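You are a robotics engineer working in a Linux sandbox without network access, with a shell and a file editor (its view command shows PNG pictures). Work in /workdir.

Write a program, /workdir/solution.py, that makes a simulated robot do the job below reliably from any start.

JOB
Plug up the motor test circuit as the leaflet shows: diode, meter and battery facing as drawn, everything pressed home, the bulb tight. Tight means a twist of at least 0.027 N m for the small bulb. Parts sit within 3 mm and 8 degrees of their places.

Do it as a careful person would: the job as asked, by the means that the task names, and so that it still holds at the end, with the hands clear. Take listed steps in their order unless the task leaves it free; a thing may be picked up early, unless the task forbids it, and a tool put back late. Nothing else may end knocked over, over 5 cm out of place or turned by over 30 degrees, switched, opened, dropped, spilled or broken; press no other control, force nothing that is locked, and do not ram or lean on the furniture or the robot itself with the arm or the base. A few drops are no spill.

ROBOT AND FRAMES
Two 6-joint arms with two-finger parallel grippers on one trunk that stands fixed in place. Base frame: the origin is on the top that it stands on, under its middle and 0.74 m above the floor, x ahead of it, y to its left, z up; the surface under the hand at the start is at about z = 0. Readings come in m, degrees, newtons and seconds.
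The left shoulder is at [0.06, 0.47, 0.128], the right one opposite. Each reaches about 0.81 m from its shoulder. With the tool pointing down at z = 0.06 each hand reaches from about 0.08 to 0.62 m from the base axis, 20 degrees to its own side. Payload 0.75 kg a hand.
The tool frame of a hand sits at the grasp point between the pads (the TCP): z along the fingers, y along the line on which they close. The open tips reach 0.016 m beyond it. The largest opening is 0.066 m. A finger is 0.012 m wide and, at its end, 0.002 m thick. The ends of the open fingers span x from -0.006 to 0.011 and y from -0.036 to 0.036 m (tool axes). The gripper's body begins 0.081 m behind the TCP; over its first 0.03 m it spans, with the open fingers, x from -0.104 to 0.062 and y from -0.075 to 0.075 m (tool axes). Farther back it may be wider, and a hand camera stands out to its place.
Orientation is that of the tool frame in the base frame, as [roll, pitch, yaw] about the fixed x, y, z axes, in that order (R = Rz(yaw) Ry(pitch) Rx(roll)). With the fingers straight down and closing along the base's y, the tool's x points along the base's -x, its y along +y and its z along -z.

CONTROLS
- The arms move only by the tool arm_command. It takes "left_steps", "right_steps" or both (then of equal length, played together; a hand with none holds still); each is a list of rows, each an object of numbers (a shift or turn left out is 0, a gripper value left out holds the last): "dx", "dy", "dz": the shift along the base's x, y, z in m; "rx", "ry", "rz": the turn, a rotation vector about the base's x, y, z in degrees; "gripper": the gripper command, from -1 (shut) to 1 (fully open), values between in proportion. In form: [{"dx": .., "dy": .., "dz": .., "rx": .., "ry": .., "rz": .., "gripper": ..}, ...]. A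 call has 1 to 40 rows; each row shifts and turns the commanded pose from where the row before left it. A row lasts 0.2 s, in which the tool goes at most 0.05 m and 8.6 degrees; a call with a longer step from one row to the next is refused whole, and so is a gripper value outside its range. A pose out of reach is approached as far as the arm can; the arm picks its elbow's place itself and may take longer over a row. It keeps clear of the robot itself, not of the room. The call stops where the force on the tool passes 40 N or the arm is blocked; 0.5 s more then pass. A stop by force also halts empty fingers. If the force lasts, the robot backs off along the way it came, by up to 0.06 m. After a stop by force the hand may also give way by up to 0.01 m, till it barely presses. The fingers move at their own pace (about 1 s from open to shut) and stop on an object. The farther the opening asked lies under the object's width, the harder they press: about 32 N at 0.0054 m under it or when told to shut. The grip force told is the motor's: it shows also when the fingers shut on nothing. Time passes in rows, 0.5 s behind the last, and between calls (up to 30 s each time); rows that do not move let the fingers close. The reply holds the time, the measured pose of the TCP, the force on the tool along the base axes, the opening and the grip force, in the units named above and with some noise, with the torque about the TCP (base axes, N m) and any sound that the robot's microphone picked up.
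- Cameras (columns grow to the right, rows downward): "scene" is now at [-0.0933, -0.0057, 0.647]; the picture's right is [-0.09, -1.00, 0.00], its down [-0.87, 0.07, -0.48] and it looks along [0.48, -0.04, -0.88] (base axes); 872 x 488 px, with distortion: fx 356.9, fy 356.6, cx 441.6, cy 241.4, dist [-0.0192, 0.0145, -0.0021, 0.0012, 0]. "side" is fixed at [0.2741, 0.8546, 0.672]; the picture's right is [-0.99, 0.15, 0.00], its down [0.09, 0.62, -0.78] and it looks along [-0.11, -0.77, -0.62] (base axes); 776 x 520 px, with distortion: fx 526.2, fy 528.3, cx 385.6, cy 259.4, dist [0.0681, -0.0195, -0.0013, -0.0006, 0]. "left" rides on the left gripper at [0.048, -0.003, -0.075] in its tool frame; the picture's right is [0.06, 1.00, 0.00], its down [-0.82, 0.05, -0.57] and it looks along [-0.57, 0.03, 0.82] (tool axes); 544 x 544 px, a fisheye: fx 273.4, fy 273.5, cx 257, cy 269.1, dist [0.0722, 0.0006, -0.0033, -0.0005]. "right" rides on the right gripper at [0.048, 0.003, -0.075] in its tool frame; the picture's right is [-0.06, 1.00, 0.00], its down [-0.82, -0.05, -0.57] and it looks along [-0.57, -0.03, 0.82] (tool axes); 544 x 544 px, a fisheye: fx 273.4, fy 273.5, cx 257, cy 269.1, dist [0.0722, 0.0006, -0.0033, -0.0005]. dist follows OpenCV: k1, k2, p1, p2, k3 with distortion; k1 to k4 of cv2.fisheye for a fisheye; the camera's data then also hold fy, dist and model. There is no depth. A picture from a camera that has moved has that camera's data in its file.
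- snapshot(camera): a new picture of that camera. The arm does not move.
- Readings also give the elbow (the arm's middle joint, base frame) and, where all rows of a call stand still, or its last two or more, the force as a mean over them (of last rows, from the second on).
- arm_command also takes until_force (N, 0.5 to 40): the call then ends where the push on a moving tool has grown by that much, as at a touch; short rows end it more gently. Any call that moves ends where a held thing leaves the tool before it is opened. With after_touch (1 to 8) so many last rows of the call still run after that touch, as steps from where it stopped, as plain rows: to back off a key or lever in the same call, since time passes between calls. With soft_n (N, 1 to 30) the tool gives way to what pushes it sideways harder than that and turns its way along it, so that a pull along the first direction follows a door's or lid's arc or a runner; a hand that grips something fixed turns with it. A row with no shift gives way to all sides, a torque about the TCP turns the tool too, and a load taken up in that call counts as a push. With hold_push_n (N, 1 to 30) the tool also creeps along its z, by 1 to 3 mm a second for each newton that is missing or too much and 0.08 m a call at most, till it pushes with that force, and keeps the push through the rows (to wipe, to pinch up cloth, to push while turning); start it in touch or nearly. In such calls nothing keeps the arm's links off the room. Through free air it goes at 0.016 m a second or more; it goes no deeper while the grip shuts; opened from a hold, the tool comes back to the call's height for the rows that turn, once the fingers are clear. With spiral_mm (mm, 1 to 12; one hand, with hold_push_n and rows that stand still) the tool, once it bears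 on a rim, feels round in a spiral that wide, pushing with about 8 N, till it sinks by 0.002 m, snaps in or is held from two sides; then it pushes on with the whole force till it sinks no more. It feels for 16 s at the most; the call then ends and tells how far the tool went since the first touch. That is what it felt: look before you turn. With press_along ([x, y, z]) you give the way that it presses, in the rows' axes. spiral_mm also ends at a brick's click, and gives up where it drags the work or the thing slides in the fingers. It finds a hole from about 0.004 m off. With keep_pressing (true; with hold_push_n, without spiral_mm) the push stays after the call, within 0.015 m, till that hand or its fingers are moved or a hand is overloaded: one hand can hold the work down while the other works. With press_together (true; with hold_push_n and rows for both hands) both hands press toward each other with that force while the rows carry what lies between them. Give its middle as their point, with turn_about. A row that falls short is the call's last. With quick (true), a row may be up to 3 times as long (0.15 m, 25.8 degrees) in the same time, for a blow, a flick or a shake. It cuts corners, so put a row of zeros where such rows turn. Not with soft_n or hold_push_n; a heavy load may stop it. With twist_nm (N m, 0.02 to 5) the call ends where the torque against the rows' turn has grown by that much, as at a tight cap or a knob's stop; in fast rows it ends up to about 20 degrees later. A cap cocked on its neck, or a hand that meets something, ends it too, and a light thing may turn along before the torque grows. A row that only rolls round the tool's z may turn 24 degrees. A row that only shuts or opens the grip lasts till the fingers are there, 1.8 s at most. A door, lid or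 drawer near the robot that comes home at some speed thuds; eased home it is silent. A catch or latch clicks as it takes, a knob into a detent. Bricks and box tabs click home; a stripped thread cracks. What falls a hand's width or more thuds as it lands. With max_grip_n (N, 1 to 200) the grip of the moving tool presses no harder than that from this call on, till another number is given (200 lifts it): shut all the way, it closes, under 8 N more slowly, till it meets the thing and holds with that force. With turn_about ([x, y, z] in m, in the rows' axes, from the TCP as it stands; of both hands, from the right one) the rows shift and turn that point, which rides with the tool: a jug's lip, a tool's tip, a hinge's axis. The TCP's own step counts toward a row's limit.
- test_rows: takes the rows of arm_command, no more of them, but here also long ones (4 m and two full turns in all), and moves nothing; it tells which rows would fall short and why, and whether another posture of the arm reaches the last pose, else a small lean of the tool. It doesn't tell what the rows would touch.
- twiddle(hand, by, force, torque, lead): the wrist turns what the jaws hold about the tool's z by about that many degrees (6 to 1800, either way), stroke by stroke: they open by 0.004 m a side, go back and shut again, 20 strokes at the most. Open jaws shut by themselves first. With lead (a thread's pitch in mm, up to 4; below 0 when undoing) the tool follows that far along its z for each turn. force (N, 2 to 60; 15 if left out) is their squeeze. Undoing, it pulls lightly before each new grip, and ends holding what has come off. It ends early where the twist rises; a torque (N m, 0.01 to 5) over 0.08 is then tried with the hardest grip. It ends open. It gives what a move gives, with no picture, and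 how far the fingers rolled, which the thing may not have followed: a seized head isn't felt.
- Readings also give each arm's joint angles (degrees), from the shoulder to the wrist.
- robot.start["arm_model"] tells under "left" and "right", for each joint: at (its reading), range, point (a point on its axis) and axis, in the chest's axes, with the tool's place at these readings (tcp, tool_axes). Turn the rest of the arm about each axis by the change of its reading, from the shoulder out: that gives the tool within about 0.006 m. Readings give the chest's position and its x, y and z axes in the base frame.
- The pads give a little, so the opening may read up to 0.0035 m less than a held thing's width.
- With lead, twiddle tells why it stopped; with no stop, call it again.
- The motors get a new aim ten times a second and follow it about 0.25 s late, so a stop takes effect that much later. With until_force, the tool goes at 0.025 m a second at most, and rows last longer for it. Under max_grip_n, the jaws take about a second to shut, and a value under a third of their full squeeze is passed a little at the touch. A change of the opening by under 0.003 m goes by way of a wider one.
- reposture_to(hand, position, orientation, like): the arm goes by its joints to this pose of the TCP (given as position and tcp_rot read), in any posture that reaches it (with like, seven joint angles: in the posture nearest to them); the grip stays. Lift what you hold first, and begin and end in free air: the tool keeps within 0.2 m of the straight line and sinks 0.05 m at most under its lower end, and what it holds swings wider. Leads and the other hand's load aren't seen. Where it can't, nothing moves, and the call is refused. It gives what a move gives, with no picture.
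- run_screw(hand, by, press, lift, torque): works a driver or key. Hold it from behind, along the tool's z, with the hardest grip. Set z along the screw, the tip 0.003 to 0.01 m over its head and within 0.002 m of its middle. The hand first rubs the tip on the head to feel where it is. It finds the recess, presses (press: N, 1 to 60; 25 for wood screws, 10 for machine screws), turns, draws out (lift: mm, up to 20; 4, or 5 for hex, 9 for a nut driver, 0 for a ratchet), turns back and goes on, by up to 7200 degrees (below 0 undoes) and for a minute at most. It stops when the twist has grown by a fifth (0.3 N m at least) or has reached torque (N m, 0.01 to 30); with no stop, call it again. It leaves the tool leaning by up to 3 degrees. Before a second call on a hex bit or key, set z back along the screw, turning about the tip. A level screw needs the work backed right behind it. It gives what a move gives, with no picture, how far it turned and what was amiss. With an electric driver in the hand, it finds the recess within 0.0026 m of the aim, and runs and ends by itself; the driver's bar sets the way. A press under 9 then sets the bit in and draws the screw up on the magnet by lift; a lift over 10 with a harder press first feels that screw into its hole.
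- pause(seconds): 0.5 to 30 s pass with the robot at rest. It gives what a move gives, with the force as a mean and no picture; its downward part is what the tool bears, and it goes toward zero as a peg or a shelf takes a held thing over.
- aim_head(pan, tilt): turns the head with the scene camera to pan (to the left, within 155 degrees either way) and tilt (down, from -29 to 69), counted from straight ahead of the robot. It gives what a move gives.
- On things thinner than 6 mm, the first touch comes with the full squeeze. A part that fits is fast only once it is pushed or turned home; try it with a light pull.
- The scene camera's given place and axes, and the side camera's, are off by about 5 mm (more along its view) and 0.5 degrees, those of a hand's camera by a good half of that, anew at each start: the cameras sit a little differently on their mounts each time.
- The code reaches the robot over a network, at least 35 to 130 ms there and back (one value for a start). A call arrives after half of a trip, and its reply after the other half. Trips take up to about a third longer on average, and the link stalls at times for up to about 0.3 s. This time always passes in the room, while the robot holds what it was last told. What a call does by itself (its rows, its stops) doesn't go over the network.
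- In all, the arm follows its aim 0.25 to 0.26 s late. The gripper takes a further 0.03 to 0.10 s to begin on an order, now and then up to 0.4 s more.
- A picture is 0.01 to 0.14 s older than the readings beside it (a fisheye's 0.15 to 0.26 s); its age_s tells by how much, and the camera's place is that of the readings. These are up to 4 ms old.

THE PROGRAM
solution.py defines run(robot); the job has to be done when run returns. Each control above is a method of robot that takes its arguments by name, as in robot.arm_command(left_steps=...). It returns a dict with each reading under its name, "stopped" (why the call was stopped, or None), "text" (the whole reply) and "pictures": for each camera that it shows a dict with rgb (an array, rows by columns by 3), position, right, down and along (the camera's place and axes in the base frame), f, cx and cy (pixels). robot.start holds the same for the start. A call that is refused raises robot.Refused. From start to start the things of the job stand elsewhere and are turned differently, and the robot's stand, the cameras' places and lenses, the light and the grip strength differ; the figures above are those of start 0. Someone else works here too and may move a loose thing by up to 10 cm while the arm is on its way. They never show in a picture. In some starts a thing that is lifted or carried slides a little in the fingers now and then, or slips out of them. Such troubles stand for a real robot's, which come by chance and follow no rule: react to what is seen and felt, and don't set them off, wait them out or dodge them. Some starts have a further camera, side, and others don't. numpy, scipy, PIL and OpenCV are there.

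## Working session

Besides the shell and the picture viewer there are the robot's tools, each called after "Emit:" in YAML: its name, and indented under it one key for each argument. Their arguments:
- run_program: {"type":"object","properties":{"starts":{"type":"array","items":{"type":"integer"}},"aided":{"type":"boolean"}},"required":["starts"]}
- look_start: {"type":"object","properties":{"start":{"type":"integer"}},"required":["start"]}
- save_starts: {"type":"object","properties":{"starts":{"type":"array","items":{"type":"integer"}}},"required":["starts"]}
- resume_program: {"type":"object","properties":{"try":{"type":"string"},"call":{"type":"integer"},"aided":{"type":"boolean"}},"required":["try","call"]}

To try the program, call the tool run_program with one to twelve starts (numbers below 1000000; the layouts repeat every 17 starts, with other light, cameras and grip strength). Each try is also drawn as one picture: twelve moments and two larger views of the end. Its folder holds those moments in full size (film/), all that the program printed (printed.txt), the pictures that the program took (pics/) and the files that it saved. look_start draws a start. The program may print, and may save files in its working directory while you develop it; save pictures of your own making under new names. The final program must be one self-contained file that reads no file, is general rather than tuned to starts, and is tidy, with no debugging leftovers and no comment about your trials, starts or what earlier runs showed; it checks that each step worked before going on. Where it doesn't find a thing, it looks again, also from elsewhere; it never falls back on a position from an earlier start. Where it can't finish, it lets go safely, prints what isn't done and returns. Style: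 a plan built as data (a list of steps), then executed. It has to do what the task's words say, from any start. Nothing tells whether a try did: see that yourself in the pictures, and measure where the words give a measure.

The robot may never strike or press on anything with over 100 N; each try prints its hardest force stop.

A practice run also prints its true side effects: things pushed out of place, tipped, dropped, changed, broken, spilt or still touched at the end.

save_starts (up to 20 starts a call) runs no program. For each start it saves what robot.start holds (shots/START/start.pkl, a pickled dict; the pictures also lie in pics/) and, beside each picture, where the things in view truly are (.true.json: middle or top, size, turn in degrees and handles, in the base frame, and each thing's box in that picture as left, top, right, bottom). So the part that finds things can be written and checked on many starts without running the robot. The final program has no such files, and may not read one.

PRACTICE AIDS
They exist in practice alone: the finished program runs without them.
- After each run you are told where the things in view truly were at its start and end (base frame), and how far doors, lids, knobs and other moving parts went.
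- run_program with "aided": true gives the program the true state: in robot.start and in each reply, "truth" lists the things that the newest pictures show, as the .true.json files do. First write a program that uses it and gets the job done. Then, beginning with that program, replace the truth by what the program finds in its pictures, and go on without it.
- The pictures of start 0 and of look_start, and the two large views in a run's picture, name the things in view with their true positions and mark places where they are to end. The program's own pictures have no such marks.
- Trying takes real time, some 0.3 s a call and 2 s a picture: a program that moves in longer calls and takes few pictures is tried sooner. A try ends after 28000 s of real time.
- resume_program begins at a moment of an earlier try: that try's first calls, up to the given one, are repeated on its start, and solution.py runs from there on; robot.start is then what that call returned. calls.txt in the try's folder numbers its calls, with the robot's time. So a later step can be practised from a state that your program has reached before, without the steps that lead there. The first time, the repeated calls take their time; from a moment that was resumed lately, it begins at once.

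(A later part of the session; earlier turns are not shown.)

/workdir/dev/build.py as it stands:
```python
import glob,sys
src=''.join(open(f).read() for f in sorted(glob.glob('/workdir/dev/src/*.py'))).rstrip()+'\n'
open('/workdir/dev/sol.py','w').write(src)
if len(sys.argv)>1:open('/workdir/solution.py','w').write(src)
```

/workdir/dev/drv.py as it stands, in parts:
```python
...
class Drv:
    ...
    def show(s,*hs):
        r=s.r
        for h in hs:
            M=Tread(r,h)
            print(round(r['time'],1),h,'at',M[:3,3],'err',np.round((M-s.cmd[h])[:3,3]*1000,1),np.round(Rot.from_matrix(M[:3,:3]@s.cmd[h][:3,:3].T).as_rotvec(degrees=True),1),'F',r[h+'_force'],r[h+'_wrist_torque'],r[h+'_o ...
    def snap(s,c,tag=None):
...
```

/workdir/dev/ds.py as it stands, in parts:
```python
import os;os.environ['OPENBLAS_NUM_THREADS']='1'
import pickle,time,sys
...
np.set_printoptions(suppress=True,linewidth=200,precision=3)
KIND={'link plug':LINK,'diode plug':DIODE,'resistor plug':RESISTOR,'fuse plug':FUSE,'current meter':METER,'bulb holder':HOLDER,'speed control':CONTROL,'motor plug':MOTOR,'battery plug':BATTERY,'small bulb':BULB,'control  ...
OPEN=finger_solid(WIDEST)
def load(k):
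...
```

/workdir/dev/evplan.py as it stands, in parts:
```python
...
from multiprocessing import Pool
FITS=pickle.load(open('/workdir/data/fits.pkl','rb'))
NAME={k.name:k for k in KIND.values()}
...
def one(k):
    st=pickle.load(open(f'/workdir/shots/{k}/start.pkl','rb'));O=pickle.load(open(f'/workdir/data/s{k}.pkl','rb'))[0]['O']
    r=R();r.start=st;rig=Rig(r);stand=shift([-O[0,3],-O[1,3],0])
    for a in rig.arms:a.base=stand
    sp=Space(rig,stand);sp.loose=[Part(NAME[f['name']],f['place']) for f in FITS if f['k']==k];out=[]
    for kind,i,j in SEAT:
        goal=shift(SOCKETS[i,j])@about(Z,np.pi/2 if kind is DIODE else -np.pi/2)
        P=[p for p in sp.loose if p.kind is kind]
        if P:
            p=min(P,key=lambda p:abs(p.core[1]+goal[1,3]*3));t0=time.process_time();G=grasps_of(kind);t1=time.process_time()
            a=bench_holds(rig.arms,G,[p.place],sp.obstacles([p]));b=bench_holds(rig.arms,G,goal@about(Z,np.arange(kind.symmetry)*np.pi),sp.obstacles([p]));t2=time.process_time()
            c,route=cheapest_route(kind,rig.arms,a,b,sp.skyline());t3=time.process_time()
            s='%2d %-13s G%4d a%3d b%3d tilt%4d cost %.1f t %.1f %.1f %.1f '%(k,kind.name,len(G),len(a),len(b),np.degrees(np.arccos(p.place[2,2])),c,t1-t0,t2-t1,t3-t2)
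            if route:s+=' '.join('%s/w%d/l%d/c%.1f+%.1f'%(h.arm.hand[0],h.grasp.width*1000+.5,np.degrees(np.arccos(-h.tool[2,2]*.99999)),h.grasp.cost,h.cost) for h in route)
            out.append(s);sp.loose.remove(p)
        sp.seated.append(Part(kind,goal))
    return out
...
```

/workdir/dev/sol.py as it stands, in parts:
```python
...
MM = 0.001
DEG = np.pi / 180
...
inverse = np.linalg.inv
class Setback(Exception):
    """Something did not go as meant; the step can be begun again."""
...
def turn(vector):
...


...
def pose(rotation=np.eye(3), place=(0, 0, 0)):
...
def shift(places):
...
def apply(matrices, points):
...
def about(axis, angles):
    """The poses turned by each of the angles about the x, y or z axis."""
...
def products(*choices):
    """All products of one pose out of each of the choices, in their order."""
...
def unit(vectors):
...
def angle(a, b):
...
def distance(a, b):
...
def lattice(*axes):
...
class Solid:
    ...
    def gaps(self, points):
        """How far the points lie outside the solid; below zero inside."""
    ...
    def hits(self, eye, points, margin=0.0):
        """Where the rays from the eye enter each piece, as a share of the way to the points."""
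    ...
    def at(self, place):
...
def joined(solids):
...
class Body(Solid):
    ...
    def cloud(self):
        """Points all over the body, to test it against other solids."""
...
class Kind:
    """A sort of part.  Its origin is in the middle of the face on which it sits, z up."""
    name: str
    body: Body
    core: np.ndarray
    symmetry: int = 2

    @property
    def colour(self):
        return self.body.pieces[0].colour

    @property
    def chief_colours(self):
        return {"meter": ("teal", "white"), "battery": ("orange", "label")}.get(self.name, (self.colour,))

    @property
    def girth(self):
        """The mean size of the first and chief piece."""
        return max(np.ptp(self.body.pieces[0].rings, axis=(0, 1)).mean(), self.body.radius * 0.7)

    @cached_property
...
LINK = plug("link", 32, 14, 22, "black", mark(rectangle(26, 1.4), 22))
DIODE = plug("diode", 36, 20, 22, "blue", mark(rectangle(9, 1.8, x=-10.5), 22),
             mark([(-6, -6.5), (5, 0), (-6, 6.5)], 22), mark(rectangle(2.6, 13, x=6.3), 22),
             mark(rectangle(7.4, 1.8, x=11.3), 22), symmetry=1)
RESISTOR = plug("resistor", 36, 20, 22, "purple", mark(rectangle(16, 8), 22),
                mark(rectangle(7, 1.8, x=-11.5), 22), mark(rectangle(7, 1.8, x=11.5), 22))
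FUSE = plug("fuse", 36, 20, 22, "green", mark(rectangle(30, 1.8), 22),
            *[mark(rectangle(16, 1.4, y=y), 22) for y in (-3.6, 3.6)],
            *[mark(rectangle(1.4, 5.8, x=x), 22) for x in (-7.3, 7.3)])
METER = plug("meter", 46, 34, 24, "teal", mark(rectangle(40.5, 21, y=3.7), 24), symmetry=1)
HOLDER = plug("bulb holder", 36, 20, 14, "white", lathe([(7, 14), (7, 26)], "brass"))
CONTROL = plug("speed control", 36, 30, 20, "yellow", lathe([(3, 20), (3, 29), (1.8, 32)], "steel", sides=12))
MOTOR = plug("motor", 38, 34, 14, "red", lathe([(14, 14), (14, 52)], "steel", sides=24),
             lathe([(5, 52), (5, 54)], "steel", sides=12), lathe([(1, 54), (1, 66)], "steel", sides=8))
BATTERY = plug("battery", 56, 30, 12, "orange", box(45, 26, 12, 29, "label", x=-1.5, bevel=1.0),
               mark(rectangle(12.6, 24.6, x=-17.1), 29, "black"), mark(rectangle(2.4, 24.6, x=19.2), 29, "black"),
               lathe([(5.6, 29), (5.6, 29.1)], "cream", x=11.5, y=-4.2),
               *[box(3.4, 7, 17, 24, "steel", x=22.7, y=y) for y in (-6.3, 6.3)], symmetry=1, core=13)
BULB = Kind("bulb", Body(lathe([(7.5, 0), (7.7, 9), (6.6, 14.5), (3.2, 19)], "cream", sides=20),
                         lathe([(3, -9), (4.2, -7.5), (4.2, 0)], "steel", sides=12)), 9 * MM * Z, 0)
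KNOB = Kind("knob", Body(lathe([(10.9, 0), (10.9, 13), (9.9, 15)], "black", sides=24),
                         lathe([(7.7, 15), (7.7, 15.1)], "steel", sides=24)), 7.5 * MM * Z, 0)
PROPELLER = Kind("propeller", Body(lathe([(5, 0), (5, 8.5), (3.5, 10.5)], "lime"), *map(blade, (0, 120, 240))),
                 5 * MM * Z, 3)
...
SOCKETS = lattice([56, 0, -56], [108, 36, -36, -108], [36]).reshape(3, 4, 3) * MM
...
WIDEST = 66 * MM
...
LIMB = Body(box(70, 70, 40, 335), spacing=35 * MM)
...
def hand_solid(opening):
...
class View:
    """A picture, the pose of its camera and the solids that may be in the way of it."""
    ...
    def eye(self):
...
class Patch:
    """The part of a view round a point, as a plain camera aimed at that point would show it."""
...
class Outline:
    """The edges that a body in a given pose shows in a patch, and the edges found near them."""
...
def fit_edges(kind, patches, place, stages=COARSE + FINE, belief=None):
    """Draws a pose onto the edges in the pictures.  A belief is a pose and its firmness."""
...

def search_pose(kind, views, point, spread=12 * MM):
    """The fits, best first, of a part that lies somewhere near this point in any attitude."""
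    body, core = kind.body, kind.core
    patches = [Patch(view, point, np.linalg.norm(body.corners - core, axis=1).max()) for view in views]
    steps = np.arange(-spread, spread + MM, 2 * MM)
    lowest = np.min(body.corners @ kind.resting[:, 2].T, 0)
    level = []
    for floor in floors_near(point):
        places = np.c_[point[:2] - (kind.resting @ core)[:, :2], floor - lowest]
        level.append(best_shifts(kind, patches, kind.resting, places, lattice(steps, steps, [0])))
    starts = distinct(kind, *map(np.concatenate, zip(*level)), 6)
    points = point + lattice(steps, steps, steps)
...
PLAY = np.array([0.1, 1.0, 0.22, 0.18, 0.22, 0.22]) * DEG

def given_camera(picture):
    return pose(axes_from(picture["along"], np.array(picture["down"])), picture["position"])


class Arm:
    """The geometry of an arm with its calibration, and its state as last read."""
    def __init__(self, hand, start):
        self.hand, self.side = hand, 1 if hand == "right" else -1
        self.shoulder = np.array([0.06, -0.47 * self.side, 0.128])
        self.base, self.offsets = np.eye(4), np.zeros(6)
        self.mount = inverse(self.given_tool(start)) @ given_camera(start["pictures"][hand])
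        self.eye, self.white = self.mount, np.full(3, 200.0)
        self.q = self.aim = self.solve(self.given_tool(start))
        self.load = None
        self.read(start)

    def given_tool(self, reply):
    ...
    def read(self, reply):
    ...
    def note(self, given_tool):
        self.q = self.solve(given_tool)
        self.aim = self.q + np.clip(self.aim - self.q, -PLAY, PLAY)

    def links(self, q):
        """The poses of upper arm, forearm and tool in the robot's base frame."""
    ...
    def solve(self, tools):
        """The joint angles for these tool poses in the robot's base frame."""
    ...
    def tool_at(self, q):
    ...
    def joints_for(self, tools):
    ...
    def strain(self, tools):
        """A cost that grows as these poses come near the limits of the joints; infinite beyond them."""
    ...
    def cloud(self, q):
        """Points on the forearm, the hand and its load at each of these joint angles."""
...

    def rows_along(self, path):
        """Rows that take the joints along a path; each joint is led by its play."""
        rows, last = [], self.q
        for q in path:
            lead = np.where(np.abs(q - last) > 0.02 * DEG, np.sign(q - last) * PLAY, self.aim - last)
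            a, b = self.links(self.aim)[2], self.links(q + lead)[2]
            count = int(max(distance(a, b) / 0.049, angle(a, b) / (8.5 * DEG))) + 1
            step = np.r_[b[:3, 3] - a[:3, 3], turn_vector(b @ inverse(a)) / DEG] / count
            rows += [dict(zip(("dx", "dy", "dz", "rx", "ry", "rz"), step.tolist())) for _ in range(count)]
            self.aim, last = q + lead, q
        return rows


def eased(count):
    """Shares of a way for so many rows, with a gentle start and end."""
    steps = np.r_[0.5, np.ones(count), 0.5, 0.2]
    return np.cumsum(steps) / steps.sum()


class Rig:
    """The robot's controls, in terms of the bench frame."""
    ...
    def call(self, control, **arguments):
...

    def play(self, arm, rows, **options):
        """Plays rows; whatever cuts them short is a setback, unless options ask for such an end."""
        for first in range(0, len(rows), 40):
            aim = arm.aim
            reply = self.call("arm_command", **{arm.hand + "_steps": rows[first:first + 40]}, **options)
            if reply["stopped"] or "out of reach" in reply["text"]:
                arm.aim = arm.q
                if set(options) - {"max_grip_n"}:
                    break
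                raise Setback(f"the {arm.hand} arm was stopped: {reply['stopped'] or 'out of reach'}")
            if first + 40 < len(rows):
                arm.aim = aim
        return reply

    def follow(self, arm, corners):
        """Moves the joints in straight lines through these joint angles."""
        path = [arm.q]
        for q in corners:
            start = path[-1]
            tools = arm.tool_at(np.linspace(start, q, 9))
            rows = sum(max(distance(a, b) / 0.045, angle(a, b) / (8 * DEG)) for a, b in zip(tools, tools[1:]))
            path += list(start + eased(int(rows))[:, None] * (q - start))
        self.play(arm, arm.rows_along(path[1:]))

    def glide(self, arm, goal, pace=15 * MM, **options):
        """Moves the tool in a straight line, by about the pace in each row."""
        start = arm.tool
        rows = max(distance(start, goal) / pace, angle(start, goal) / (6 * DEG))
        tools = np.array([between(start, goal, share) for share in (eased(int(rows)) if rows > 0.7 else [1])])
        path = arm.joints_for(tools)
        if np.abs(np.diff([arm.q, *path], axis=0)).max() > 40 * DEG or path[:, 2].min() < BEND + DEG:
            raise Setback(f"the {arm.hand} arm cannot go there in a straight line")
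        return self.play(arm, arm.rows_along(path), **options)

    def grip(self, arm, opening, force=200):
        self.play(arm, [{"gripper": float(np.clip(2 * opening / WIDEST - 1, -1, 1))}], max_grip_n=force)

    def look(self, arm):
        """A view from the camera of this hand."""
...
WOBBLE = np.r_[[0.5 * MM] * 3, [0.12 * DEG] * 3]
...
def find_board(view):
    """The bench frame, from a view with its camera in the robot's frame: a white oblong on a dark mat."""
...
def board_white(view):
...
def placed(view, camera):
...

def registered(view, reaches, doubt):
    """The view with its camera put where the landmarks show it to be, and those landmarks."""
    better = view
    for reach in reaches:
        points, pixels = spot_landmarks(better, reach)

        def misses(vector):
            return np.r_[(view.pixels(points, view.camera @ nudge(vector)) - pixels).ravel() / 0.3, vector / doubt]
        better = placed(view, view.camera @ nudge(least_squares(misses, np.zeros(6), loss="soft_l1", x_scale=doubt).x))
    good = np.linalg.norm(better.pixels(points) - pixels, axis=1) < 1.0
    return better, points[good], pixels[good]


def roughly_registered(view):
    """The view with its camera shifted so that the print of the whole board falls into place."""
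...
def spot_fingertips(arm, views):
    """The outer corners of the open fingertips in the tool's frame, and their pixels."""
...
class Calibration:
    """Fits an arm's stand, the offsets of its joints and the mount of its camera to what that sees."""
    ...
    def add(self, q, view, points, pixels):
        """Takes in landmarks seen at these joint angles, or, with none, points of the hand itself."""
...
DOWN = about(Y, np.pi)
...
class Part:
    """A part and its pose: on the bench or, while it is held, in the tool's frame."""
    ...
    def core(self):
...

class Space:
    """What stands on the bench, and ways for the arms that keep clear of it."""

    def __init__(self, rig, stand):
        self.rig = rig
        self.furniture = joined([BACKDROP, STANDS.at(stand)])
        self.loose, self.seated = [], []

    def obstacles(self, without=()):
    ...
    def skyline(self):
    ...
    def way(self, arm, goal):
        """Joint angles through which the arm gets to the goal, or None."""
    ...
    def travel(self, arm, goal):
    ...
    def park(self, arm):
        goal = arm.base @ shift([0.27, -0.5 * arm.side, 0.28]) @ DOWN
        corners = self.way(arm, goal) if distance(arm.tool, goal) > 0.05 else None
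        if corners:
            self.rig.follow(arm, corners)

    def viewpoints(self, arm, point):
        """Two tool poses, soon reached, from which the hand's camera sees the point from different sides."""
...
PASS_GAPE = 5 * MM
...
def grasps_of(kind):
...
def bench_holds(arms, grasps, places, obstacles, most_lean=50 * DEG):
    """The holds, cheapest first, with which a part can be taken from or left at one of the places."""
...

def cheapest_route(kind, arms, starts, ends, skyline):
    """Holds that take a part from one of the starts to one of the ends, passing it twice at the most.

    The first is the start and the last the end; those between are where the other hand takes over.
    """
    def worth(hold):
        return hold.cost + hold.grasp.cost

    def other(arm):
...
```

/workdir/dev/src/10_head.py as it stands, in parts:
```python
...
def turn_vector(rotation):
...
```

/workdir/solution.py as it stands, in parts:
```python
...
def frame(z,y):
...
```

```bash
cd /workdir/dev; wc -l src/*; python3 -c "import sol;print('ok')"; ls /workdir/runs | tail -3
```

```text
  121 src/10_head.py
  191 src/20_body.py
   99 src/30_parts.py
   37 src/35_hand.py
  369 src/40_vision.py
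  168 src/50_arm.py
  153 src/55_calib.py
   98 src/60_space.py
  185 src/70_grasp.py
 1421 total
ok
008_start0
008_start3
008_start7
```

```bash
cd /workdir/dev; cat > stiff.py <<'E'
from ds import *
st=pickle.load(open('/workdir/shots/0/start.pkl','rb'));arm=Arm('right',st)
def jac(q):
    T=arm.links(q)[2];return np.array([np.r_[(B[:3,3]-T[:3,3]),turn_vector(B@inverse(T))]/1e-5 for B in arm.links(q+1e-5*np.eye(6))[2]]).T
for k in(0,3,7):
    L=pickle.load(open(f'/workdir/runs/008_start{k}/sys.pkl','rb'))
    d=np.array([l['qc']-arm.solve(l['M']) for l in L]);tau=np.array([jac(arm.solve(l['M'])).T@np.r_[l['F'],l['W']] for l in L])
    print(k,[ '%.1f (r %.2f) range %.2f'%(np.polyfit(d[:,j],tau[:,j],1)[0],np.corrcoef(d[:,j],tau[:,j])[0,1],np.ptp(tau[:,j])) for j in range(6)])
J=jac(arm.solve(L[0]['M']));print(J)
E
python3 stiff.py
```

```text
0 ['-53.9 (r -0.29) range 1.42', '-68.9 (r -0.60) range 5.83', '-280.0 (r -0.41) range 10.05', '-15.6 (r -0.25) range 0.74', '-138.3 (r -0.40) range 6.48', '-2.5 (r -0.32) range 0.17']
3 ['-66.1 (r -0.33) range 1.50', '-72.9 (r -0.69) range 6.09', '-214.4 (r -0.34) range 9.01', '-7.9 (r -0.17) range 0.73', '-135.8 (r -0.42) range 5.57', '-2.5 (r -0.31) range 0.17']
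7 ['-42.0 (r -0.19) range 1.40', '-58.6 (r -0.53) range 5.99', '-328.6 (r -0.48) range 10.40', '-27.9 (r -0.44) range 0.68', '-133.6 (r -0.31) range 6.67', '-4.1 (r -0.38) range 0.16']
[[-0.388 -0.012 -0.154 -0.159 -0.116  0.   ]
 [ 0.268 -0.017 -0.219  0.113 -0.163  0.   ]
 [ 0.    -0.471 -0.291  0.004  0.002  0.   ]
 [-0.    -0.818 -0.818  0.561 -0.815 -0.023]
 [-0.     0.576  0.576  0.797  0.58   0.005]
 [ 1.     0.     0.    -0.226  0.022 -1.   ]]
```

```bash
cd /workdir/dev; cat >> stiff.py <<'E'
for k in(0,3,7):
    L=pickle.load(open(f'/workdir/runs/008_start{k}/sys.pkl','rb'))
    d=np.array([l['qc']-arm.solve(l['M']) for l in L]);tau=np.array([jac(arm.solve(l['M'])).T@np.r_[l['F'],l['W']] for l in L])
    print([ '%.1f (r %.2f) sd %.2f'%(np.polyfit(d[14+40*j:54+40*j,j],tau[14+40*j:54+40*j,j],1)[0],np.corrcoef(d[14+40*j:54+40*j,j],tau[14+40*j:54+40*j,j])[0,1],tau[14+40*j:54+40*j,j].std()) for j in range(6)])
for i in list(range(0,8))+list(range(54,94,2)):print(i,np.degrees(d[i]).round(2),tau[i].round(2),L[i]['F'])
E
python3 stiff.py | tail -31
```

```text
['-67.4 (r -0.71) sd 0.33', '-61.4 (r -0.69) sd 1.61', '-423.0 (r -0.76) sd 3.17', '-24.9 (r -0.63) sd 0.15', '-76.5 (r -0.52) sd 0.86', '-6.1 (r -0.80) sd 0.05']
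['-79.9 (r -0.69) sd 0.29', '-73.0 (r -0.87) sd 1.43', '-386.1 (r -0.76) sd 2.79', '-15.9 (r -0.64) sd 0.12', '-93.1 (r -0.50) sd 1.05', '-5.1 (r -0.76) sd 0.04']
['-55.0 (r -0.40) sd 0.27', '-49.9 (r -0.65) sd 1.35', '-428.1 (r -0.86) sd 3.26', '-30.3 (r -0.77) sd 0.17', '-111.7 (r -0.52) sd 1.15', '-7.3 (r -0.83) sd 0.04']
0 [ 0.46  0.57  0.45 -1.27 -1.53  0.54] [ 0.03 -2.4  -2.35 -0.02 -0.45  0.05] [2.1, 3.3, 5.6]
1 [ 0.51  0.55  0.41 -1.35 -1.52  0.61] [ 0.18 -2.15 -2.03  0.05 -0.32  0.03] [1.5, 2.9, 5.1]
2 [ 0.47  0.51  0.43 -1.35 -1.5   0.57] [ 0.34 -2.3  -1.75  0.12 -0.02  0.02] [0.4, 1.9, 5.5]
3 [ 0.45  0.46  0.47 -1.29 -1.58  0.54] [-0.02 -1.85 -1.53 -0.04 -0.11  0.03] [1.1, 1.6, 4.4]
4 [ 0.46  0.47  0.41 -1.29 -1.52  0.55] [-0.07 -1.68 -1.38 -0.07 -0.06  0.03] [1.1, 1.4, 4.1]
5 [ 0.52  0.47  0.31 -1.38 -1.48  0.63] [ 0.1  -1.47 -0.81 -0.    0.27  0.04] [-0.2, 0.2, 3.7]
6 [ 0.53  0.47  0.26 -1.38 -1.43  0.64] [ 0.27 -1.25 -0.74  0.08  0.21  0.02] [-0.3, 0.6, 3.2]
7 [ 0.53  0.48  0.21 -1.38 -1.39  0.65] [-0.05 -1.31 -0.87 -0.    0.1   0.  ] [0.4, 0.4, 3.2]
54 [ 0.51 -0.35  0.22 -1.28 -1.18  0.9 ] [ 0.56  0.63  1.84  0.08  0.9  -0.07] [-4.4, -4.5, -1.7]
56 [ 0.51 -0.96  0.27 -1.27 -1.58  0.89] [ 0.25  0.68 -0.05  0.01 -0.22  0.01] [0.8, 2.1, -1.1]
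58 [ 0.64 -1.54  0.34 -1.38 -1.51  1.05] [-0.06  1.66 -0.07 -0.1  -0.91  0.04] [2.4, 3.4, -3.9]
60 [ 0.58 -2.    0.35 -1.36 -1.52  0.89] [-0.15  1.2  -2.08  0.02 -2.03 -0.02] [6.8, 9.2, -2.6]
62 [ 0.64 -2.13  0.32 -1.42 -1.57  0.96] [-0.02  2.61  0.87  0.05 -0.8   0.01] [1.4, 2.0, -6.3]
64 [ 0.65 -2.03  0.34 -1.4  -1.56  0.96] [-0.15  1.55 -1.34  0.01 -1.69  0.01] [5.5, 7.4, -3.4]
66 [ 0.61 -1.68  0.39 -1.35 -1.38  0.92] [-0.65 -0.35 -4.89 -0.1  -3.45  0.04] [11.8, 14.7, 0.5]
68 [ 0.61 -1.    0.25 -1.33 -1.18  0.92] [-0.37 -0.85 -4.31 -0.24 -2.79 -0.04] [9.4, 12.0, 1.6]
70 [ 0.64 -0.46  0.32 -1.29 -1.41  1.03] [ 0.27 -1.29 -2.55  0.04 -1.14 -0.01] [3.8, 6.4, 3.1]
72 [ 0.62  0.18  0.21 -1.26 -1.2   1.01] [-0.34 -0.28  0.73 -0.19  0.69 -0.03] [-1.4, -3.4, 0.7]
74 [ 0.59  0.26  0.02 -1.27 -1.35  0.98] [-0.11  1.62  5.28 -0.13  3.22 -0.03] [-9.5, -14.2, -2.8]
76 [ 0.61  0.72 -0.05 -1.27 -1.15  1.  ] [ 0.14 -1.02  0.79  0.01  1.38 -0.02] [-3.0, -3.9, 3.3]
78 [ 0.56  0.71  0.06 -1.28 -1.14  0.96] [-0.11 -1.97 -1.6  -0.02 -0.08  0.01] [1.4, 1.6, 4.7]
80 [ 0.57  0.48  0.03 -1.25 -1.37  0.94] [0.16 1.29 4.11 0.05 2.38 0.  ] [-8.0, -10.9, -2.2]
82 [ 0.56  0.7   0.   -1.25 -1.26  0.93] [ 0.17 -1.02  0.26  0.08  0.92  0.05] [-2.0, -2.1, 3.1]
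84 [ 0.58  0.66 -0.   -1.25 -1.21  0.95] [ 0.03 -0.92  0.29  0.    0.87  0.02] [-1.7, -2.3, 2.8]
86 [ 0.59  0.25  0.12 -1.27 -1.36  0.96] [0.33 0.55 3.64 0.12 2.34 0.  ] [-8.3, -10.7, -0.7]
88 [ 0.57 -0.31  0.07 -1.13 -1.37  0.9 ] [-0.19  0.96  2.15 -0.19  1.17 -0.02] [-3.2, -5.4, -1.6]
90 [ 0.54 -0.91  0.05 -1.13 -1.35  0.87] [-0.36  0.96 -0.37 -0.21 -0.59  0.03] [2.9, 2.9, -1.9]
92 [ 0.53 -1.47  0.06 -1.19 -1.32  0.89] [ 0.17  0.75 -1.91 -0.04 -1.64 -0.04] [5.3, 8.1, -1.8]
```

```bash
cd /workdir/dev; python3 - <<'E'
p='src/50_arm.py';s=open(p).read()
s=s.replace('''* DEG


def given_camera''','''* DEG
STIFFNESS = np.array([65, 70, 300, 20, 80, 6])


def given_camera''')
s=s.replace('''        self.load = None
        self.read(start)
''','''        self.load, self.pressing = None, False
        self.read(start)
''')
s=s.replace('''        self.aim = self.q + np.clip(self.aim - self.q, -PLAY, PLAY)
''','''        if not self.pressing:
            self.aim = self.q + np.clip(self.aim - self.q, -PLAY, PLAY)
''')
a=s.index('    def rows_along(');b=s.index('def eased(')
s=s[:a]+'''    def give(self, force):
        """How far the command must lead the soft joints for the tool to exert this force."""
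        return (self.tool_at(self.q + 1e-5 * np.eye(6)) - self.tool)[:, :3, 3] / 1e-5 @ force / STIFFNESS

    def rows_to(self, aim):
        a, b = self.links(self.aim)[2], self.links(aim)[2]
        count = int(max(distance(a, b) / 0.049, angle(a, b) / (8.5 * DEG))) + 1
        step = np.r_[b[:3, 3] - a[:3, 3], turn_vector(b @ inverse(a)) / DEG] / count
        self.aim = aim
        return [dict(zip(("dx", "dy", "dz", "rx", "ry", "rz"), step.tolist())) for _ in range(count)]

    def rows_along(self, path):
        """Rows that take the joints along a path; each joint is led by its play."""
        rows = []
        for last, q in zip([self.q, *path], path):
            rows += self.rows_to(q + np.where(np.abs(q - last) > 0.02 * DEG, np.sign(q - last) * PLAY, self.aim - last))
        return rows


'''+s[b:]
a=s.index('    def play(');b=s.index('    def follow(')
s=s[:a]+'''    def play(self, arm, rows, **options):
        aim = arm.aim
        for first in range(0, len(rows), 40):
            arm.aim = aim
            reply = self.call("arm_command", **{arm.hand + "_steps": rows[first:first + 40]}, **options)
            if reply["stopped"] or "out of reach" in reply["text"]:
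                arm.aim, arm.pressing = arm.q, False
                raise Setback(f"the {arm.hand} arm was stopped: {reply['stopped'] or 'out of reach'}")
        return reply

'''+s[b:]
s=s.replace('''    def grip(self, arm''','''    def approach(self, arm, goal, way, distances=(12 * MM, 4 * MM, 0)):
        """Comes up to a pose along a direction, in stages of which each mends the error of the last."""
        for short in distances:
            self.glide(arm, shift(-short * way) @ goal, 10 * MM)

    def press(self, arm, goal, force):
        """Aims at a pose that the tool is near, and pushes with a force on top of that."""
        arm.pressing = True
        q = arm.joints_for(goal)
        start, aim = arm.aim, q + arm.give(force) + PLAY * np.clip((q - arm.q) / (0.1 * DEG), -1, 1)
        count = int(distance(arm.links(start)[2], arm.links(aim)[2]) / (12 * MM)) + 1
        return self.play(arm, [row for share in np.arange(1, count + 1) / count for row in arm.rows_to(start + share * (aim - start))])

    def relax(self, arm):
        if arm.pressing:
            self.press(arm, arm.tool, 0 * Z)
            arm.pressing = False

    def grip(self, arm''')
s=s.replace("def glide(self, arm, goal, pace=15 * MM, **options):","def glide(self, arm, goal, pace=15 * MM):").replace("return self.play(arm, arm.rows_along(path), **options)","self.play(arm, arm.rows_along(path))")
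open(p,'w').write(s)

p='src/30_parts.py';s=open(p).read()
s=s.replace('''    @property
    def girth(self):''','''    @property
    def reach(self):
        return np.linalg.norm(self.body.corners - self.core, axis=1).max()

    @property
    def girth(self):''')
open(p,'w').write(s)
p='src/40_vision.py';s=open(p).read()
s=s.replace("Patch(view, point, np.linalg.norm(body.corners - core, axis=1).max())","Patch(view, point, kind.reach)")
open(p,'w').write(s)

p='src/60_space.py';s=open(p).read()
s=s.rstrip()+'''

    def watchpoint(self, arm, point, busy):
        """A tool pose from which the camera sees a point from the side, past the solid of the busy arm."""
        tools = shift(point) @ products(about(Z, np.arange(24) * 15 * DEG), about(Y, np.array([105, 118, 131, 144]) * DEG),
                                        about(Z, np.arange(4) * np.pi / 2), shift([[-0.02, 0, -0.07], [-0.04, 0, -0.09]]))
        eyes = (tools @ arm.eye)[:, :3, 3]
        costs = arm.strain(tools) + 0.15 * np.abs(arm.joints_for(tools) - arm.q).max(1) \\
            + 3 * np.abs(unit(eyes - point)[:, 2] - 0.4) + 10 * np.linalg.norm(eyes - point, axis=1)
        obstacles = joined([self.skyline(), busy])
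        targets = point + lattice([0], [-0.01, 0.01], [0, 0.02])
        best = (np.inf, None)
        for i in np.argsort(costs):
            if costs[i] > best[0] or not np.isfinite(costs[i]):
                break
            hidden = np.mean(joined([busy, *[part.solid for part in self.seated]]).hits(eyes[i], targets, MM).min(1) < 1)
            if costs[i] + 3 * hidden < best[0] and obstacles.gaps(arm.cloud(arm.joints_for(tools[i]))).min() > 14 * MM:
                best = (costs[i] + 3 * hidden, tools[i])
        return best[1]


'''
open(p,'w').write(s)
E
cat > src/80_job.py <<'E'
# ---------------------------------------------------------------- handling

# For a left hand: the tool's place in mm, and its turns about x, y and z in degrees.
CALIBRATION_VIEWS = [(20, 80, 160, 0, 0, 0), (-20, 70, 130, 0, 0, -80), (0, 50, 130, 0, 0, -150),
                     (-30, 40, 150, -50, 0, -90), (-20, 110, 140, 10, -25, -30), (30, 110, 140, 0, 25, 0)]
SURVEY_VIEWS = [(80, 250, 170, 0, 0, 0), (80, 400, 170, 0, 0, 0), (-80, 360, 170, 0, 0, 0), (-100, 180, 170, 0, 0, 0)]


def mirrored_view(arm, x, y, z, roll, pitch, yaw):
    return shift(np.array([x, -arm.side * y, z]) * MM) @ about(X, -arm.side * roll * DEG) @ about(Y, pitch * DEG) \
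        @ about(Z, -arm.side * yaw * DEG) @ DOWN


def firmness(frame, shifts, turns):
    """The firmness of a belief with these spreads, in mm and degrees, along the axes of a frame."""
    axes = np.kron(np.eye(2), frame[:3, :3])
    return axes @ np.diag(1 / np.r_[np.multiply(shifts, MM), np.multiply(turns, DEG)] ** 2) @ axes.T


def believable(fit):
    return fit.score > 40 and fit.share > 0.4


def squared_up(kind, place):
    """The same pose, but for a round part with its x axis level."""
    return place if kind.symmetry else place @ about(Z, np.arctan2(-place[2, 0], place[2, 1]))


class Worker:
    """Finds, picks up, passes and sets down parts."""

    def __init__(self, robot):
        self.rig = Rig(robot)
        self.arms = self.rig.arms
        self.space = None

    @property
    def holder(self):
        return next((arm for arm in self.arms if arm.load), None)

    def scene_view(self, pan, tilt):
        self.rig.call("aim_head", pan=pan, tilt=tilt)
        picture = self.rig.robot.snapshot(camera="scene")["pictures"]["scene"]
        return View(picture, given_camera(picture), [200] * 3)

    def calibrate(self):
        """Finds the board and calibrates both arms on it."""
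        for arm in self.arms:
            self.rig.follow(arm, [arm.joints_for(parking(arm))])
        for pan, tilt in ((0, 62), (20, 55), (-20, 55), (0, 45)):
            bench = find_board(self.scene_view(pan, tilt))
            if bench is not None:
                break
        else:
            raise Setback("the board is not to be seen")
        self.space = Space(self.rig, inverse(bench))
        calibrations = [Calibration(arm, inverse(bench)) for arm in self.arms]
        self.survey = []
        for arm, calibration in zip(self.arms, calibrations):
            views = []
            for spec in CALIBRATION_VIEWS:
                if np.isfinite(arm.strain(mirrored_view(arm, *spec))):
                    self.space.travel(arm, mirrored_view(arm, *spec))
                    view, points, pixels = registered(roughly_registered(self.rig.look(arm)), (8 * MM, 4 * MM, 1.5 * MM), 30 * WOBBLE)
                    if len(points) >= 6:
                        calibration.add(arm.q, view, points, pixels)
                        views.append(view)
            if len(views) < 3:
                raise Setback(f"the {arm.hand} camera does not make out the board")
            arm.white = np.median(np.vstack([board_white(view) for view in views]), 0)
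            for view in views:
                view.white = np.float32(arm.white)
            calibration.add(None, placed(views[0], arm.eye), *spot_fingertips(arm, views))
            for spec in SURVEY_VIEWS:
                if np.isfinite(arm.strain(mirrored_view(arm, *spec))):
                    self.space.travel(arm, mirrored_view(arm, *spec))
                    view, points, pixels = registered(self.rig.look(arm), (5 * MM, 1.5 * MM), 6 * WOBBLE)
                    if len(points) >= 4:
                        calibration.add(arm.q, view, points, pixels)
                    views.append(view)
            self.survey += views
            self.space.park(arm)

    def close_views(self, point):
        """Two close views of a point, by the arm that is best placed for it."""
        (cost, tools), arm = min(((self.space.viewpoints(arm, point), arm) for arm in self.arms), key=lambda o: o[0][0])
        if not np.isfinite(cost):
            raise Setback("no camera can be brought near")
        self.rig.grip(arm, WIDEST)
        views = []
        for tool in tools:
            self.space.travel(arm, tool)
            views.append(self.rig.look(arm))
        return views

    def measure(self, part):
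        """Looks closely at a loose part and sets its pose; gives the views."""
        views = self.close_views(part.core)
        fit = search_pose(part.kind, views, part.core)[0]
        if not believable(fit):
            raise Setback(f"the {part.kind.name} is not where it was")
        part.place = squared_up(part.kind, fit.place)
        return views

    def refit(self, kind, views, place, firm):
        patches = [Patch(view, apply(place, kind.core), kind.reach) for view in views]
        return fit_edges(kind, patches, place, belief=(place, firm))

    def shut_on(self, arm, grasp, part):
        """Shuts the fingers on a part whose pose is known, and takes it as the load if it is between them."""
        self.rig.grip(arm, 0, part.kind.squeeze)
        if not grasp.width - 4.5 * MM < arm.opening < grasp.width + 2.5 * MM:
            raise Setback(f"the fingers missed the {part.kind.name}")
        place = inverse(arm.tool) @ part.place
        across = place[:3, :3] @ grasp.tool[:3, 1]
        contact = apply(place, grasp.contact)
        arm.load = Part(part.kind, shift(contact * [1, 0, 1]) @ pose(turn(np.cross(across, Y))) @ shift(-contact) @ place)
        arm.grasp = grasp

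    def pick(self, part, hold, views):
        arm, rig = hold.arm, self.rig
        self.space.travel(arm, hold.tool @ shift(-45 * MM * Z))
        rig.grip(arm, hold.opening)
        for view in views:
            view.slack = 1.2 * MM
        view = rig.look(arm)
        view.slack = 0.2 * MM
        fit = self.refit(part.kind, views + [view], part.place, firmness(np.eye(4), (3, 3, 0.7), (1, 1, 3)))
        if not believable(fit) or distance(fit.place, part.place) > 7 * MM:
            raise Setback(f"the {part.kind.name} has moved")
        part.place = hold.place = fit.place
        rig.approach(arm, hold.tool, hold.tool[:3, 2])
        self.shut_on(arm, hold.grasp, part)
        self.space.loose.remove(part)
        rig.glide(arm, shift(45 * MM * Z) @ arm.tool, 10 * MM)

    def measure_load(self, arm, views):
        """The pose of the part in this hand, from views of which the first is the hand's own."""
        kind = arm.load.kind
        tool = views[0].camera @ inverse(arm.eye)
        fit = self.refit(kind, views, tool @ arm.load.place, firmness(tool, (3, 1, 3), (2, 8, 2)))
        if not believable(fit):
            raise Setback(f"the {kind.name} is not in the hand as it was")
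        return fit.place

    def pass_over(self, giver, hold):
        taker, rig = hold.arm, self.rig
        self.space.travel(giver, hold.place @ inverse(giver.load.place))
        self.space.travel(taker, giver.tool @ giver.load.place @ hold.grasp.tool @ shift(-55 * MM * Z))
        rig.grip(taker, hold.opening)
        own, other = rig.look(giver), rig.look(taker)
        own.slack, other.slack = 0.2 * MM, 2.5 * MM
        giver.load.place = inverse(giver.tool) @ self.measure_load(giver, [own, other])
        for back in (25 * MM, 0):
            own.slack, other.slack = 2.0 * MM, 0.2 * MM
            place = giver.tool @ giver.load.place
            fit = self.refit(giver.load.kind, [own, other], place, firmness(place, (2.5, 2.5, 2.5), (1, 1, 1)))
            if not believable(fit):
                raise Setback(f"the {taker.hand} camera does not see the {giver.load.kind.name}")
            goal = fit.place @ hold.grasp.tool
            rig.approach(taker, goal, goal[:3, 2], (back,) if back else (10 * MM, 3 * MM, 0))
            if back:
                other = rig.look(taker)
        self.shut_on(taker, hold.grasp, Part(giver.load.kind, fit.place))
        giver.load = None
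        rig.grip(giver, giver.grasp.width + 2 * PASS_GAPE)
        rig.glide(giver, giver.tool @ shift(-65 * MM * Z))


E
python3 - <<'E'
p='/workdir/dev/src/60_space.py';s=open(p).read()
s=s.replace('''class Space:''','''def parking(arm):
    return arm.base @ shift([0.27, -0.5 * arm.side, 0.28]) @ DOWN


class Space:''').replace("        goal = arm.base @ shift([0.27, -0.5 * arm.side, 0.28]) @ DOWN\n        corners = self.way(arm, goal) if distance(arm.tool, goal) > 0.05 else None","        corners = self.way(arm, parking(arm)) if distance(arm.tool, parking(arm)) > 0.05 else None")
open(p,'w').write(s)
p='/workdir/dev/src/30_parts.py';s=open(p).read()
s=s.replace("    symmetry: int = 2\n","    symmetry: int = 2\n    squeeze: float = 200\n").replace('9 * MM * Z, 0)','9 * MM * Z, 0, 12)')
open(p,'w').write(s)
p='/workdir/dev/src/80_job.py';s=open(p).read()
s=s.replace("hold.place @ inverse(giver.load.place))","hold.place @ inverse(giver.load.place))")
open(p,'w').write(s)
p='/workdir/dev/src/50_arm.py';s=open(p).read()
s=s.replace("self.load, self.pressing = None, False","self.load, self.grasp, self.pressing = None, None, False")
open(p,'w').write(s)
E
cat > trace.py <<'E'
"""Dev instrumentation: logs calls and fits of a built solution module."""
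import os;os.environ['OPENBLAS_NUM_THREADS']='1'
import time,pickle,functools,traceback,sys
import numpy as np,cv2
cv2.setNumThreads(1)
np.set_printoptions(suppress=True,linewidth=220,precision=1)
S={'t':0,'n':0,'img':0,'robot':None,'truth':{}}
def log(*a):
    with open('trace.txt','a') as f:print('%3d %5.1f'%(S['n'],S['t']),*a,file=f)
def slim(m,v):
    import copy;w=copy.copy(v);w.rgb=cv2.imencode('.png',v.rgb)[1];return w
def draw(m,kind,place,view,n=260):
    c=m.apply(place,kind.body.middle);p=m.Patch(view,c,kind.body.radius-8e-3);im=(255*np.clip(p.light**.4545*.85,0,1)**.75).astype(np.uint8);f=n/im.shape[0];im=cv2.resize(im,(n,n),interpolation=cv2.INTER_CUBIC)
    o=m.Outline(kind.body,place,p,np.zeros(2),4)
    if len(o.points):
        for (u,v),r in zip((o.start+.5)*f-.5,o.rim):
            if 0<=u<n-1 and 0<=v<n-1:im[int(round(v)),int(round(u))]=(255,0,255) if r else(0,255,255)
    return im
def err(m,a,b,frame=None):
    R=np.eye(3) if frame is None else frame[:3,:3].T
    return '%s %s'%(R@(a-b)[:3,3]*1000,np.degrees(R@m.turn_vector(a@m.inverse(b))))
def show(m,tag,kind,place,views,text=''):
    S['img']+=1;ims=[draw(m,kind,place,v) for v in views];cv2.putText(ims[0],'%d %s %s'%(S['img'],tag,text),(2,12),0,.42,(255,0,0))
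    os.makedirs('f',exist_ok=True);cv2.imwrite('f/%03d.jpg'%S['img'],np.hstack(ims)[:,:,::-1]);return S['img']
def install(m):
    def wrap(owner,name):
        def deco(g):
            f=getattr(owner,name);setattr(owner,name,functools.wraps(f)(lambda *a,**k:g(f,*a,**k)))
        return deco
    @wrap(m.Rig,'call')
    def _(f,self,control,**k):
        r=f(self,control,**k);S['t']=r['time'];S['n']+=1;S['reply']=r
        extra=[l for l in r['text'].split('\n') if not l.startswith(('left_','right_','time','chest','head','truth')) and 'allow a turn' not in l and l.strip()]
        if extra or r['stopped']:log('   !',control,r['stopped'],[e[:260] for e in extra])
        return r
    @wrap(m.Rig,'look')
    def _(f,self,arm):
        v=f(self,arm);S['n']+=1;return v
    @wrap(m.Rig,'follow')
    def _(f,self,arm,c):
        f(self,arm,c);log('  follow',arm.hand,len(c),'q',np.degrees(arm.q).round(),'err',err(m,arm.tool,arm.tool_at(c[-1])))
    @wrap(m.Rig,'glide')
    def _(f,self,arm,g,*a,**k):
        d=m.distance(arm.tool,g);f(self,arm,g,*a,**k);log('  glide',arm.hand,'%.0f'%(d*1000),'err',err(m,arm.tool,g),'dq',np.round(np.degrees(arm.q-arm.joints_for(g)),2).tolist())
    @wrap(m.Rig,'press')
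    def _(f,self,arm,g,F,*a,**k):
        r=f(self,arm,g,F,*a,**k);log('  press',arm.hand,F,'z %.1f'%(arm.tool[2,3]*1000),'err',err(m,arm.tool,g),'F',arm.force,'open %.1f'%(arm.opening*1000));return r
    @wrap(m.Rig,'grip')
    def _(f,self,arm,o,*a,**k):
        T={x:x.tool for x in self.arms};f(self,arm,o,*a,**k);log('  grip',arm.hand,'%.1f -> %.1f'%(o*1000,arm.opening*1000),arm.squeeze,'moved',*[(x.tool-T[x])[:3,3]*1000 for x in self.arms])
    def keep(name,o):
        os.makedirs('d',exist_ok=True);pickle.dump(o,open('d/%03d_%s.pkl'%(S['img'],name),'wb'))
    @wrap(m,'search_pose')
    def _(f,kind,views,point,*a,**k):
        t=time.process_time();r=f(kind,views,point,*a,**k);b=r[0];i=show(m,'search',kind,b.place,views,'%d %.2f'%(b.score,b.share))
        log(' search #%d'%i,kind.name,'at',m.apply(b.place,kind.core)*1000,'tilt %.0f'%np.degrees(np.arccos(np.clip(b.place[2,2],-1,1))),'score',[int(max(x.score,-999)) for x in r[:4]],'share %.2f'%b.share,'cpu %.1f'%(time.process_time()-t))
        keep('search',(kind.name,[slim(m,v) for v in views],point,b.place));return r
    @wrap(m.Worker,'refit')
    def _(f,self,kind,views,place,firm,*a,**k):
        b=f(self,kind,views,place,firm,*a,**k);i=show(m,'refit',kind,b.place,views,'%d %.2f'%(max(b.score,-999),b.share))
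        log(' refit #%d'%i,kind.name,'moved',err(m,b.place@m.shift(kind.core),place@m.shift(kind.core)),'score %.0f share %.2f len %.0f'%(b.score,b.share,b.length))
        keep('refit',(kind.name,[slim(m,v) for v in views],place,firm,b.place));return b
    @wrap(m,'cheapest_route')
    def _(f,kind,arms,a,b,*x,**k):
        c,route=f(kind,arms,a,b,*x,**k)
        log(' route',kind.name,len(a),len(b),'cost %.1f'%c,' '.join('%s/w%d/l%d/c%.1f+%.1f/g%.1f'%(h.arm.hand[0],h.grasp.width*1000+.5,np.degrees(np.arccos(-h.tool[2,2]*.99999)),h.grasp.cost,h.cost,h.gape*1000) for h in route or []));return c,route
    @wrap(m,'registered')
    def _(f,view,*a,**k):
        r=f(view,*a,**k);c=r[1].mean(0) if len(r[1]) else np.zeros(3);log('  registered',len(r[1]),(m.apply(r[0].camera@m.inverse(view.camera),c)-c)*1000);return r
    old=m.Setback.__init__
    def init(self,*a):old(self,*a);log('SETBACK',*a)
    m.Setback.__init__=init
E
cat > t1.py <<'E'
import sys; sys.path.insert(0,'/workdir/dev')
import importlib.util
sp=importlib.util.spec_from_file_location('trace_dev','/workdir/dev/trace.py');tr=importlib.util.module_from_spec(sp);sp.loader.exec_module(tr)
import sol;from sol import *
import pickle,traceback,time
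tr.install(sol);log=tr.log
KIND={'link plug':LINK,'diode plug':DIODE,'resistor plug':RESISTOR,'fuse plug':FUSE,'current meter':METER,'bulb holder':HOLDER,'speed control':CONTROL,'motor plug':MOTOR,'battery plug':BATTERY,'small bulb':BULB,'control knob':KNOB,'test propeller':PROPELLER}
FITS=pickle.load(open('/workdir/data/fits.pkl','rb'));NAME={k.name:k for k in KIND.values()}
SEAT=[(LINK,0,3),(LINK,1,0),(LINK,1,3),(LINK,2,2),(DIODE,0,2),(RESISTOR,1,2),(METER,0,0),(HOLDER,1,1),(CONTROL,2,3),(FUSE,2,1),(MOTOR,0,1),(BATTERY,2,0)]
def layout(robot):
    p=robot.start['left_position']
    return min(range(17),key=lambda k:np.linalg.norm(np.subtract(pickle.load(open(f'/workdir/shots/{k}/start.pkl','rb'))['left_position'],p)))
def put(w,hold,off):
    arm,rig,sp=hold.arm,w.rig,w.space;kind=arm.load.kind;goal=hold.place;watcher=rig.other(arm)
    sp.travel(arm,shift(0.04*Z)@goal@inverse(arm.load.place))
    busy=joined([hand_solid(arm.opening).at(T) for T in(arm.tool,shift(-.02*Z)@arm.tool,shift(-.04*Z)@arm.tool)]+[LIMB.at(arm.base@arm.links(arm.q+arm.offsets)[1])])
    T=sp.watchpoint(watcher,goal[:3,3]+.015*Z,busy)
    if T is not None:rig.grip(watcher,WIDEST);sp.travel(watcher,T)
    else:log('no watchpoint')
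    for h in(0.024,0.0175,None):
        views=[registered(rig.look(a),(3*MM,1.5*MM),3*WOBBLE)[0] for a in([arm,watcher] if T is not None else[arm])]
        views[0].slack=.15*MM;views[-1].slack=.3*MM;tool=views[0].camera@inverse(arm.eye)
        own=w.measure_load(arm,views[:1]);place=w.measure_load(arm,views);tip=shift(-.0138*Z)
        log(' own-two at tips',tr.err(sol,own@tip,place@tip),' two vs goal',tr.err(sol,place@tip,goal))
        arm.load.place=inverse(tool)@place;bias=arm.tool@inverse(tool);target=bias@shift(off)@goal@inverse(arm.load.place)
        if h is None:break
        rig.approach(arm,target,-Z,(h+.004,h) if h>.02 else(h+.002,h))
    F=0;height=lambda:(arm.tool-target)[2,3]
    rig.glide(arm,shift(.015*Z)@target)
    for i in range(16):
        z=height();rig.press(arm,shift((z-.003)*Z)@target,-F*Z);log('   height %.1f'%(height()*1000))
        if z-height()<.001:F+=4
        if F>24 or F>8 and height()>.011:break
    if T is not None:
        v=registered(rig.look(watcher),(3*MM,1.5*MM),3*WOBBLE)[0];tr.show(sol,'pressed',kind,goal,[v])
    rig.relax(arm)
    if height()>.008:
        log('MISSED');rig.glide(arm,shift(.03*Z)@target);return False
    arm.load=None;rig.grip(arm,hold.opening);rig.glide(arm,arm.tool@shift(-.045*Z))
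    views=[registered(rig.look(a),(3*MM,1.5*MM),3*WOBBLE)[0] for a in([arm,watcher] if T is not None else[arm])]
    w.refit(kind,views,goal,firmness(goal,(1,1,3),(3,3,1)));sp.seated.append(Part(kind,goal));return True
def run(robot):
    t0=time.time();k=layout(robot);w=Worker(robot)
    try:
        w.calibrate();sp=w.space;sp.loose=[Part(NAME[f['name']],f['place']) for f in FITS if f['k']==k]
        for n,(kind,i,j) in enumerate(TODO(k)):
            log('=====',kind.name,'cpu %.0f wall %.0f'%(time.process_time(),time.time()-t0));goal=shift(SOCKETS[i,j])@about(Z,np.pi/2 if kind is DIODE else -np.pi/2);goals=goal@about(Z,np.arange(kind.symmetry)*np.pi)
            p=min([p for p in sp.loose if p.kind is kind],key=lambda p:abs(p.core[1]+goal[1,3]*3));views=w.measure(p);G=grasps_of(kind)
            c,route=sol.cheapest_route(kind,w.arms,bench_holds(w.arms,G,[p.place],sp.obstacles([p])),bench_holds(w.arms,G,goals,sp.obstacles([p])),sp.skyline())
            if route is None:continue
            w.pick(p,route[0],views)
            for hold in route[1:-1]:w.pass_over(w.holder,hold)
            if not put(w,route[-1],OFF[n]) and not put(w,route[-1],0*Z):break
    except Exception:log(traceback.format_exc());print(traceback.format_exc()[-600:])
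    print('cpu',time.process_time(),'wall',time.time()-t0)
TODO=lambda k:[SEAT[i] for i in {0:[3,4,6],1:[4,6,11,5],2:[1,9,10]}[k]]
OFF=np.array([[0,0,0],[0,0,0],[0,0,0],[0,0,0]])*MM
E
python3 build.py; python3 - <<'E'
p='/workdir/dev/src/80_job.py';s=open(p).read()
E
cp t1.py ../solution.py; python3 -c "import t1"
```

```text
(no output)
```

```bash
cd /workdir/dev; sed -i 's/^tr.install(sol);log=tr.log/tr.install(sol);log=tr.log\nfrom sol import */' t1.py; cp t1.py ../solution.py
```

```text
(no output)
```

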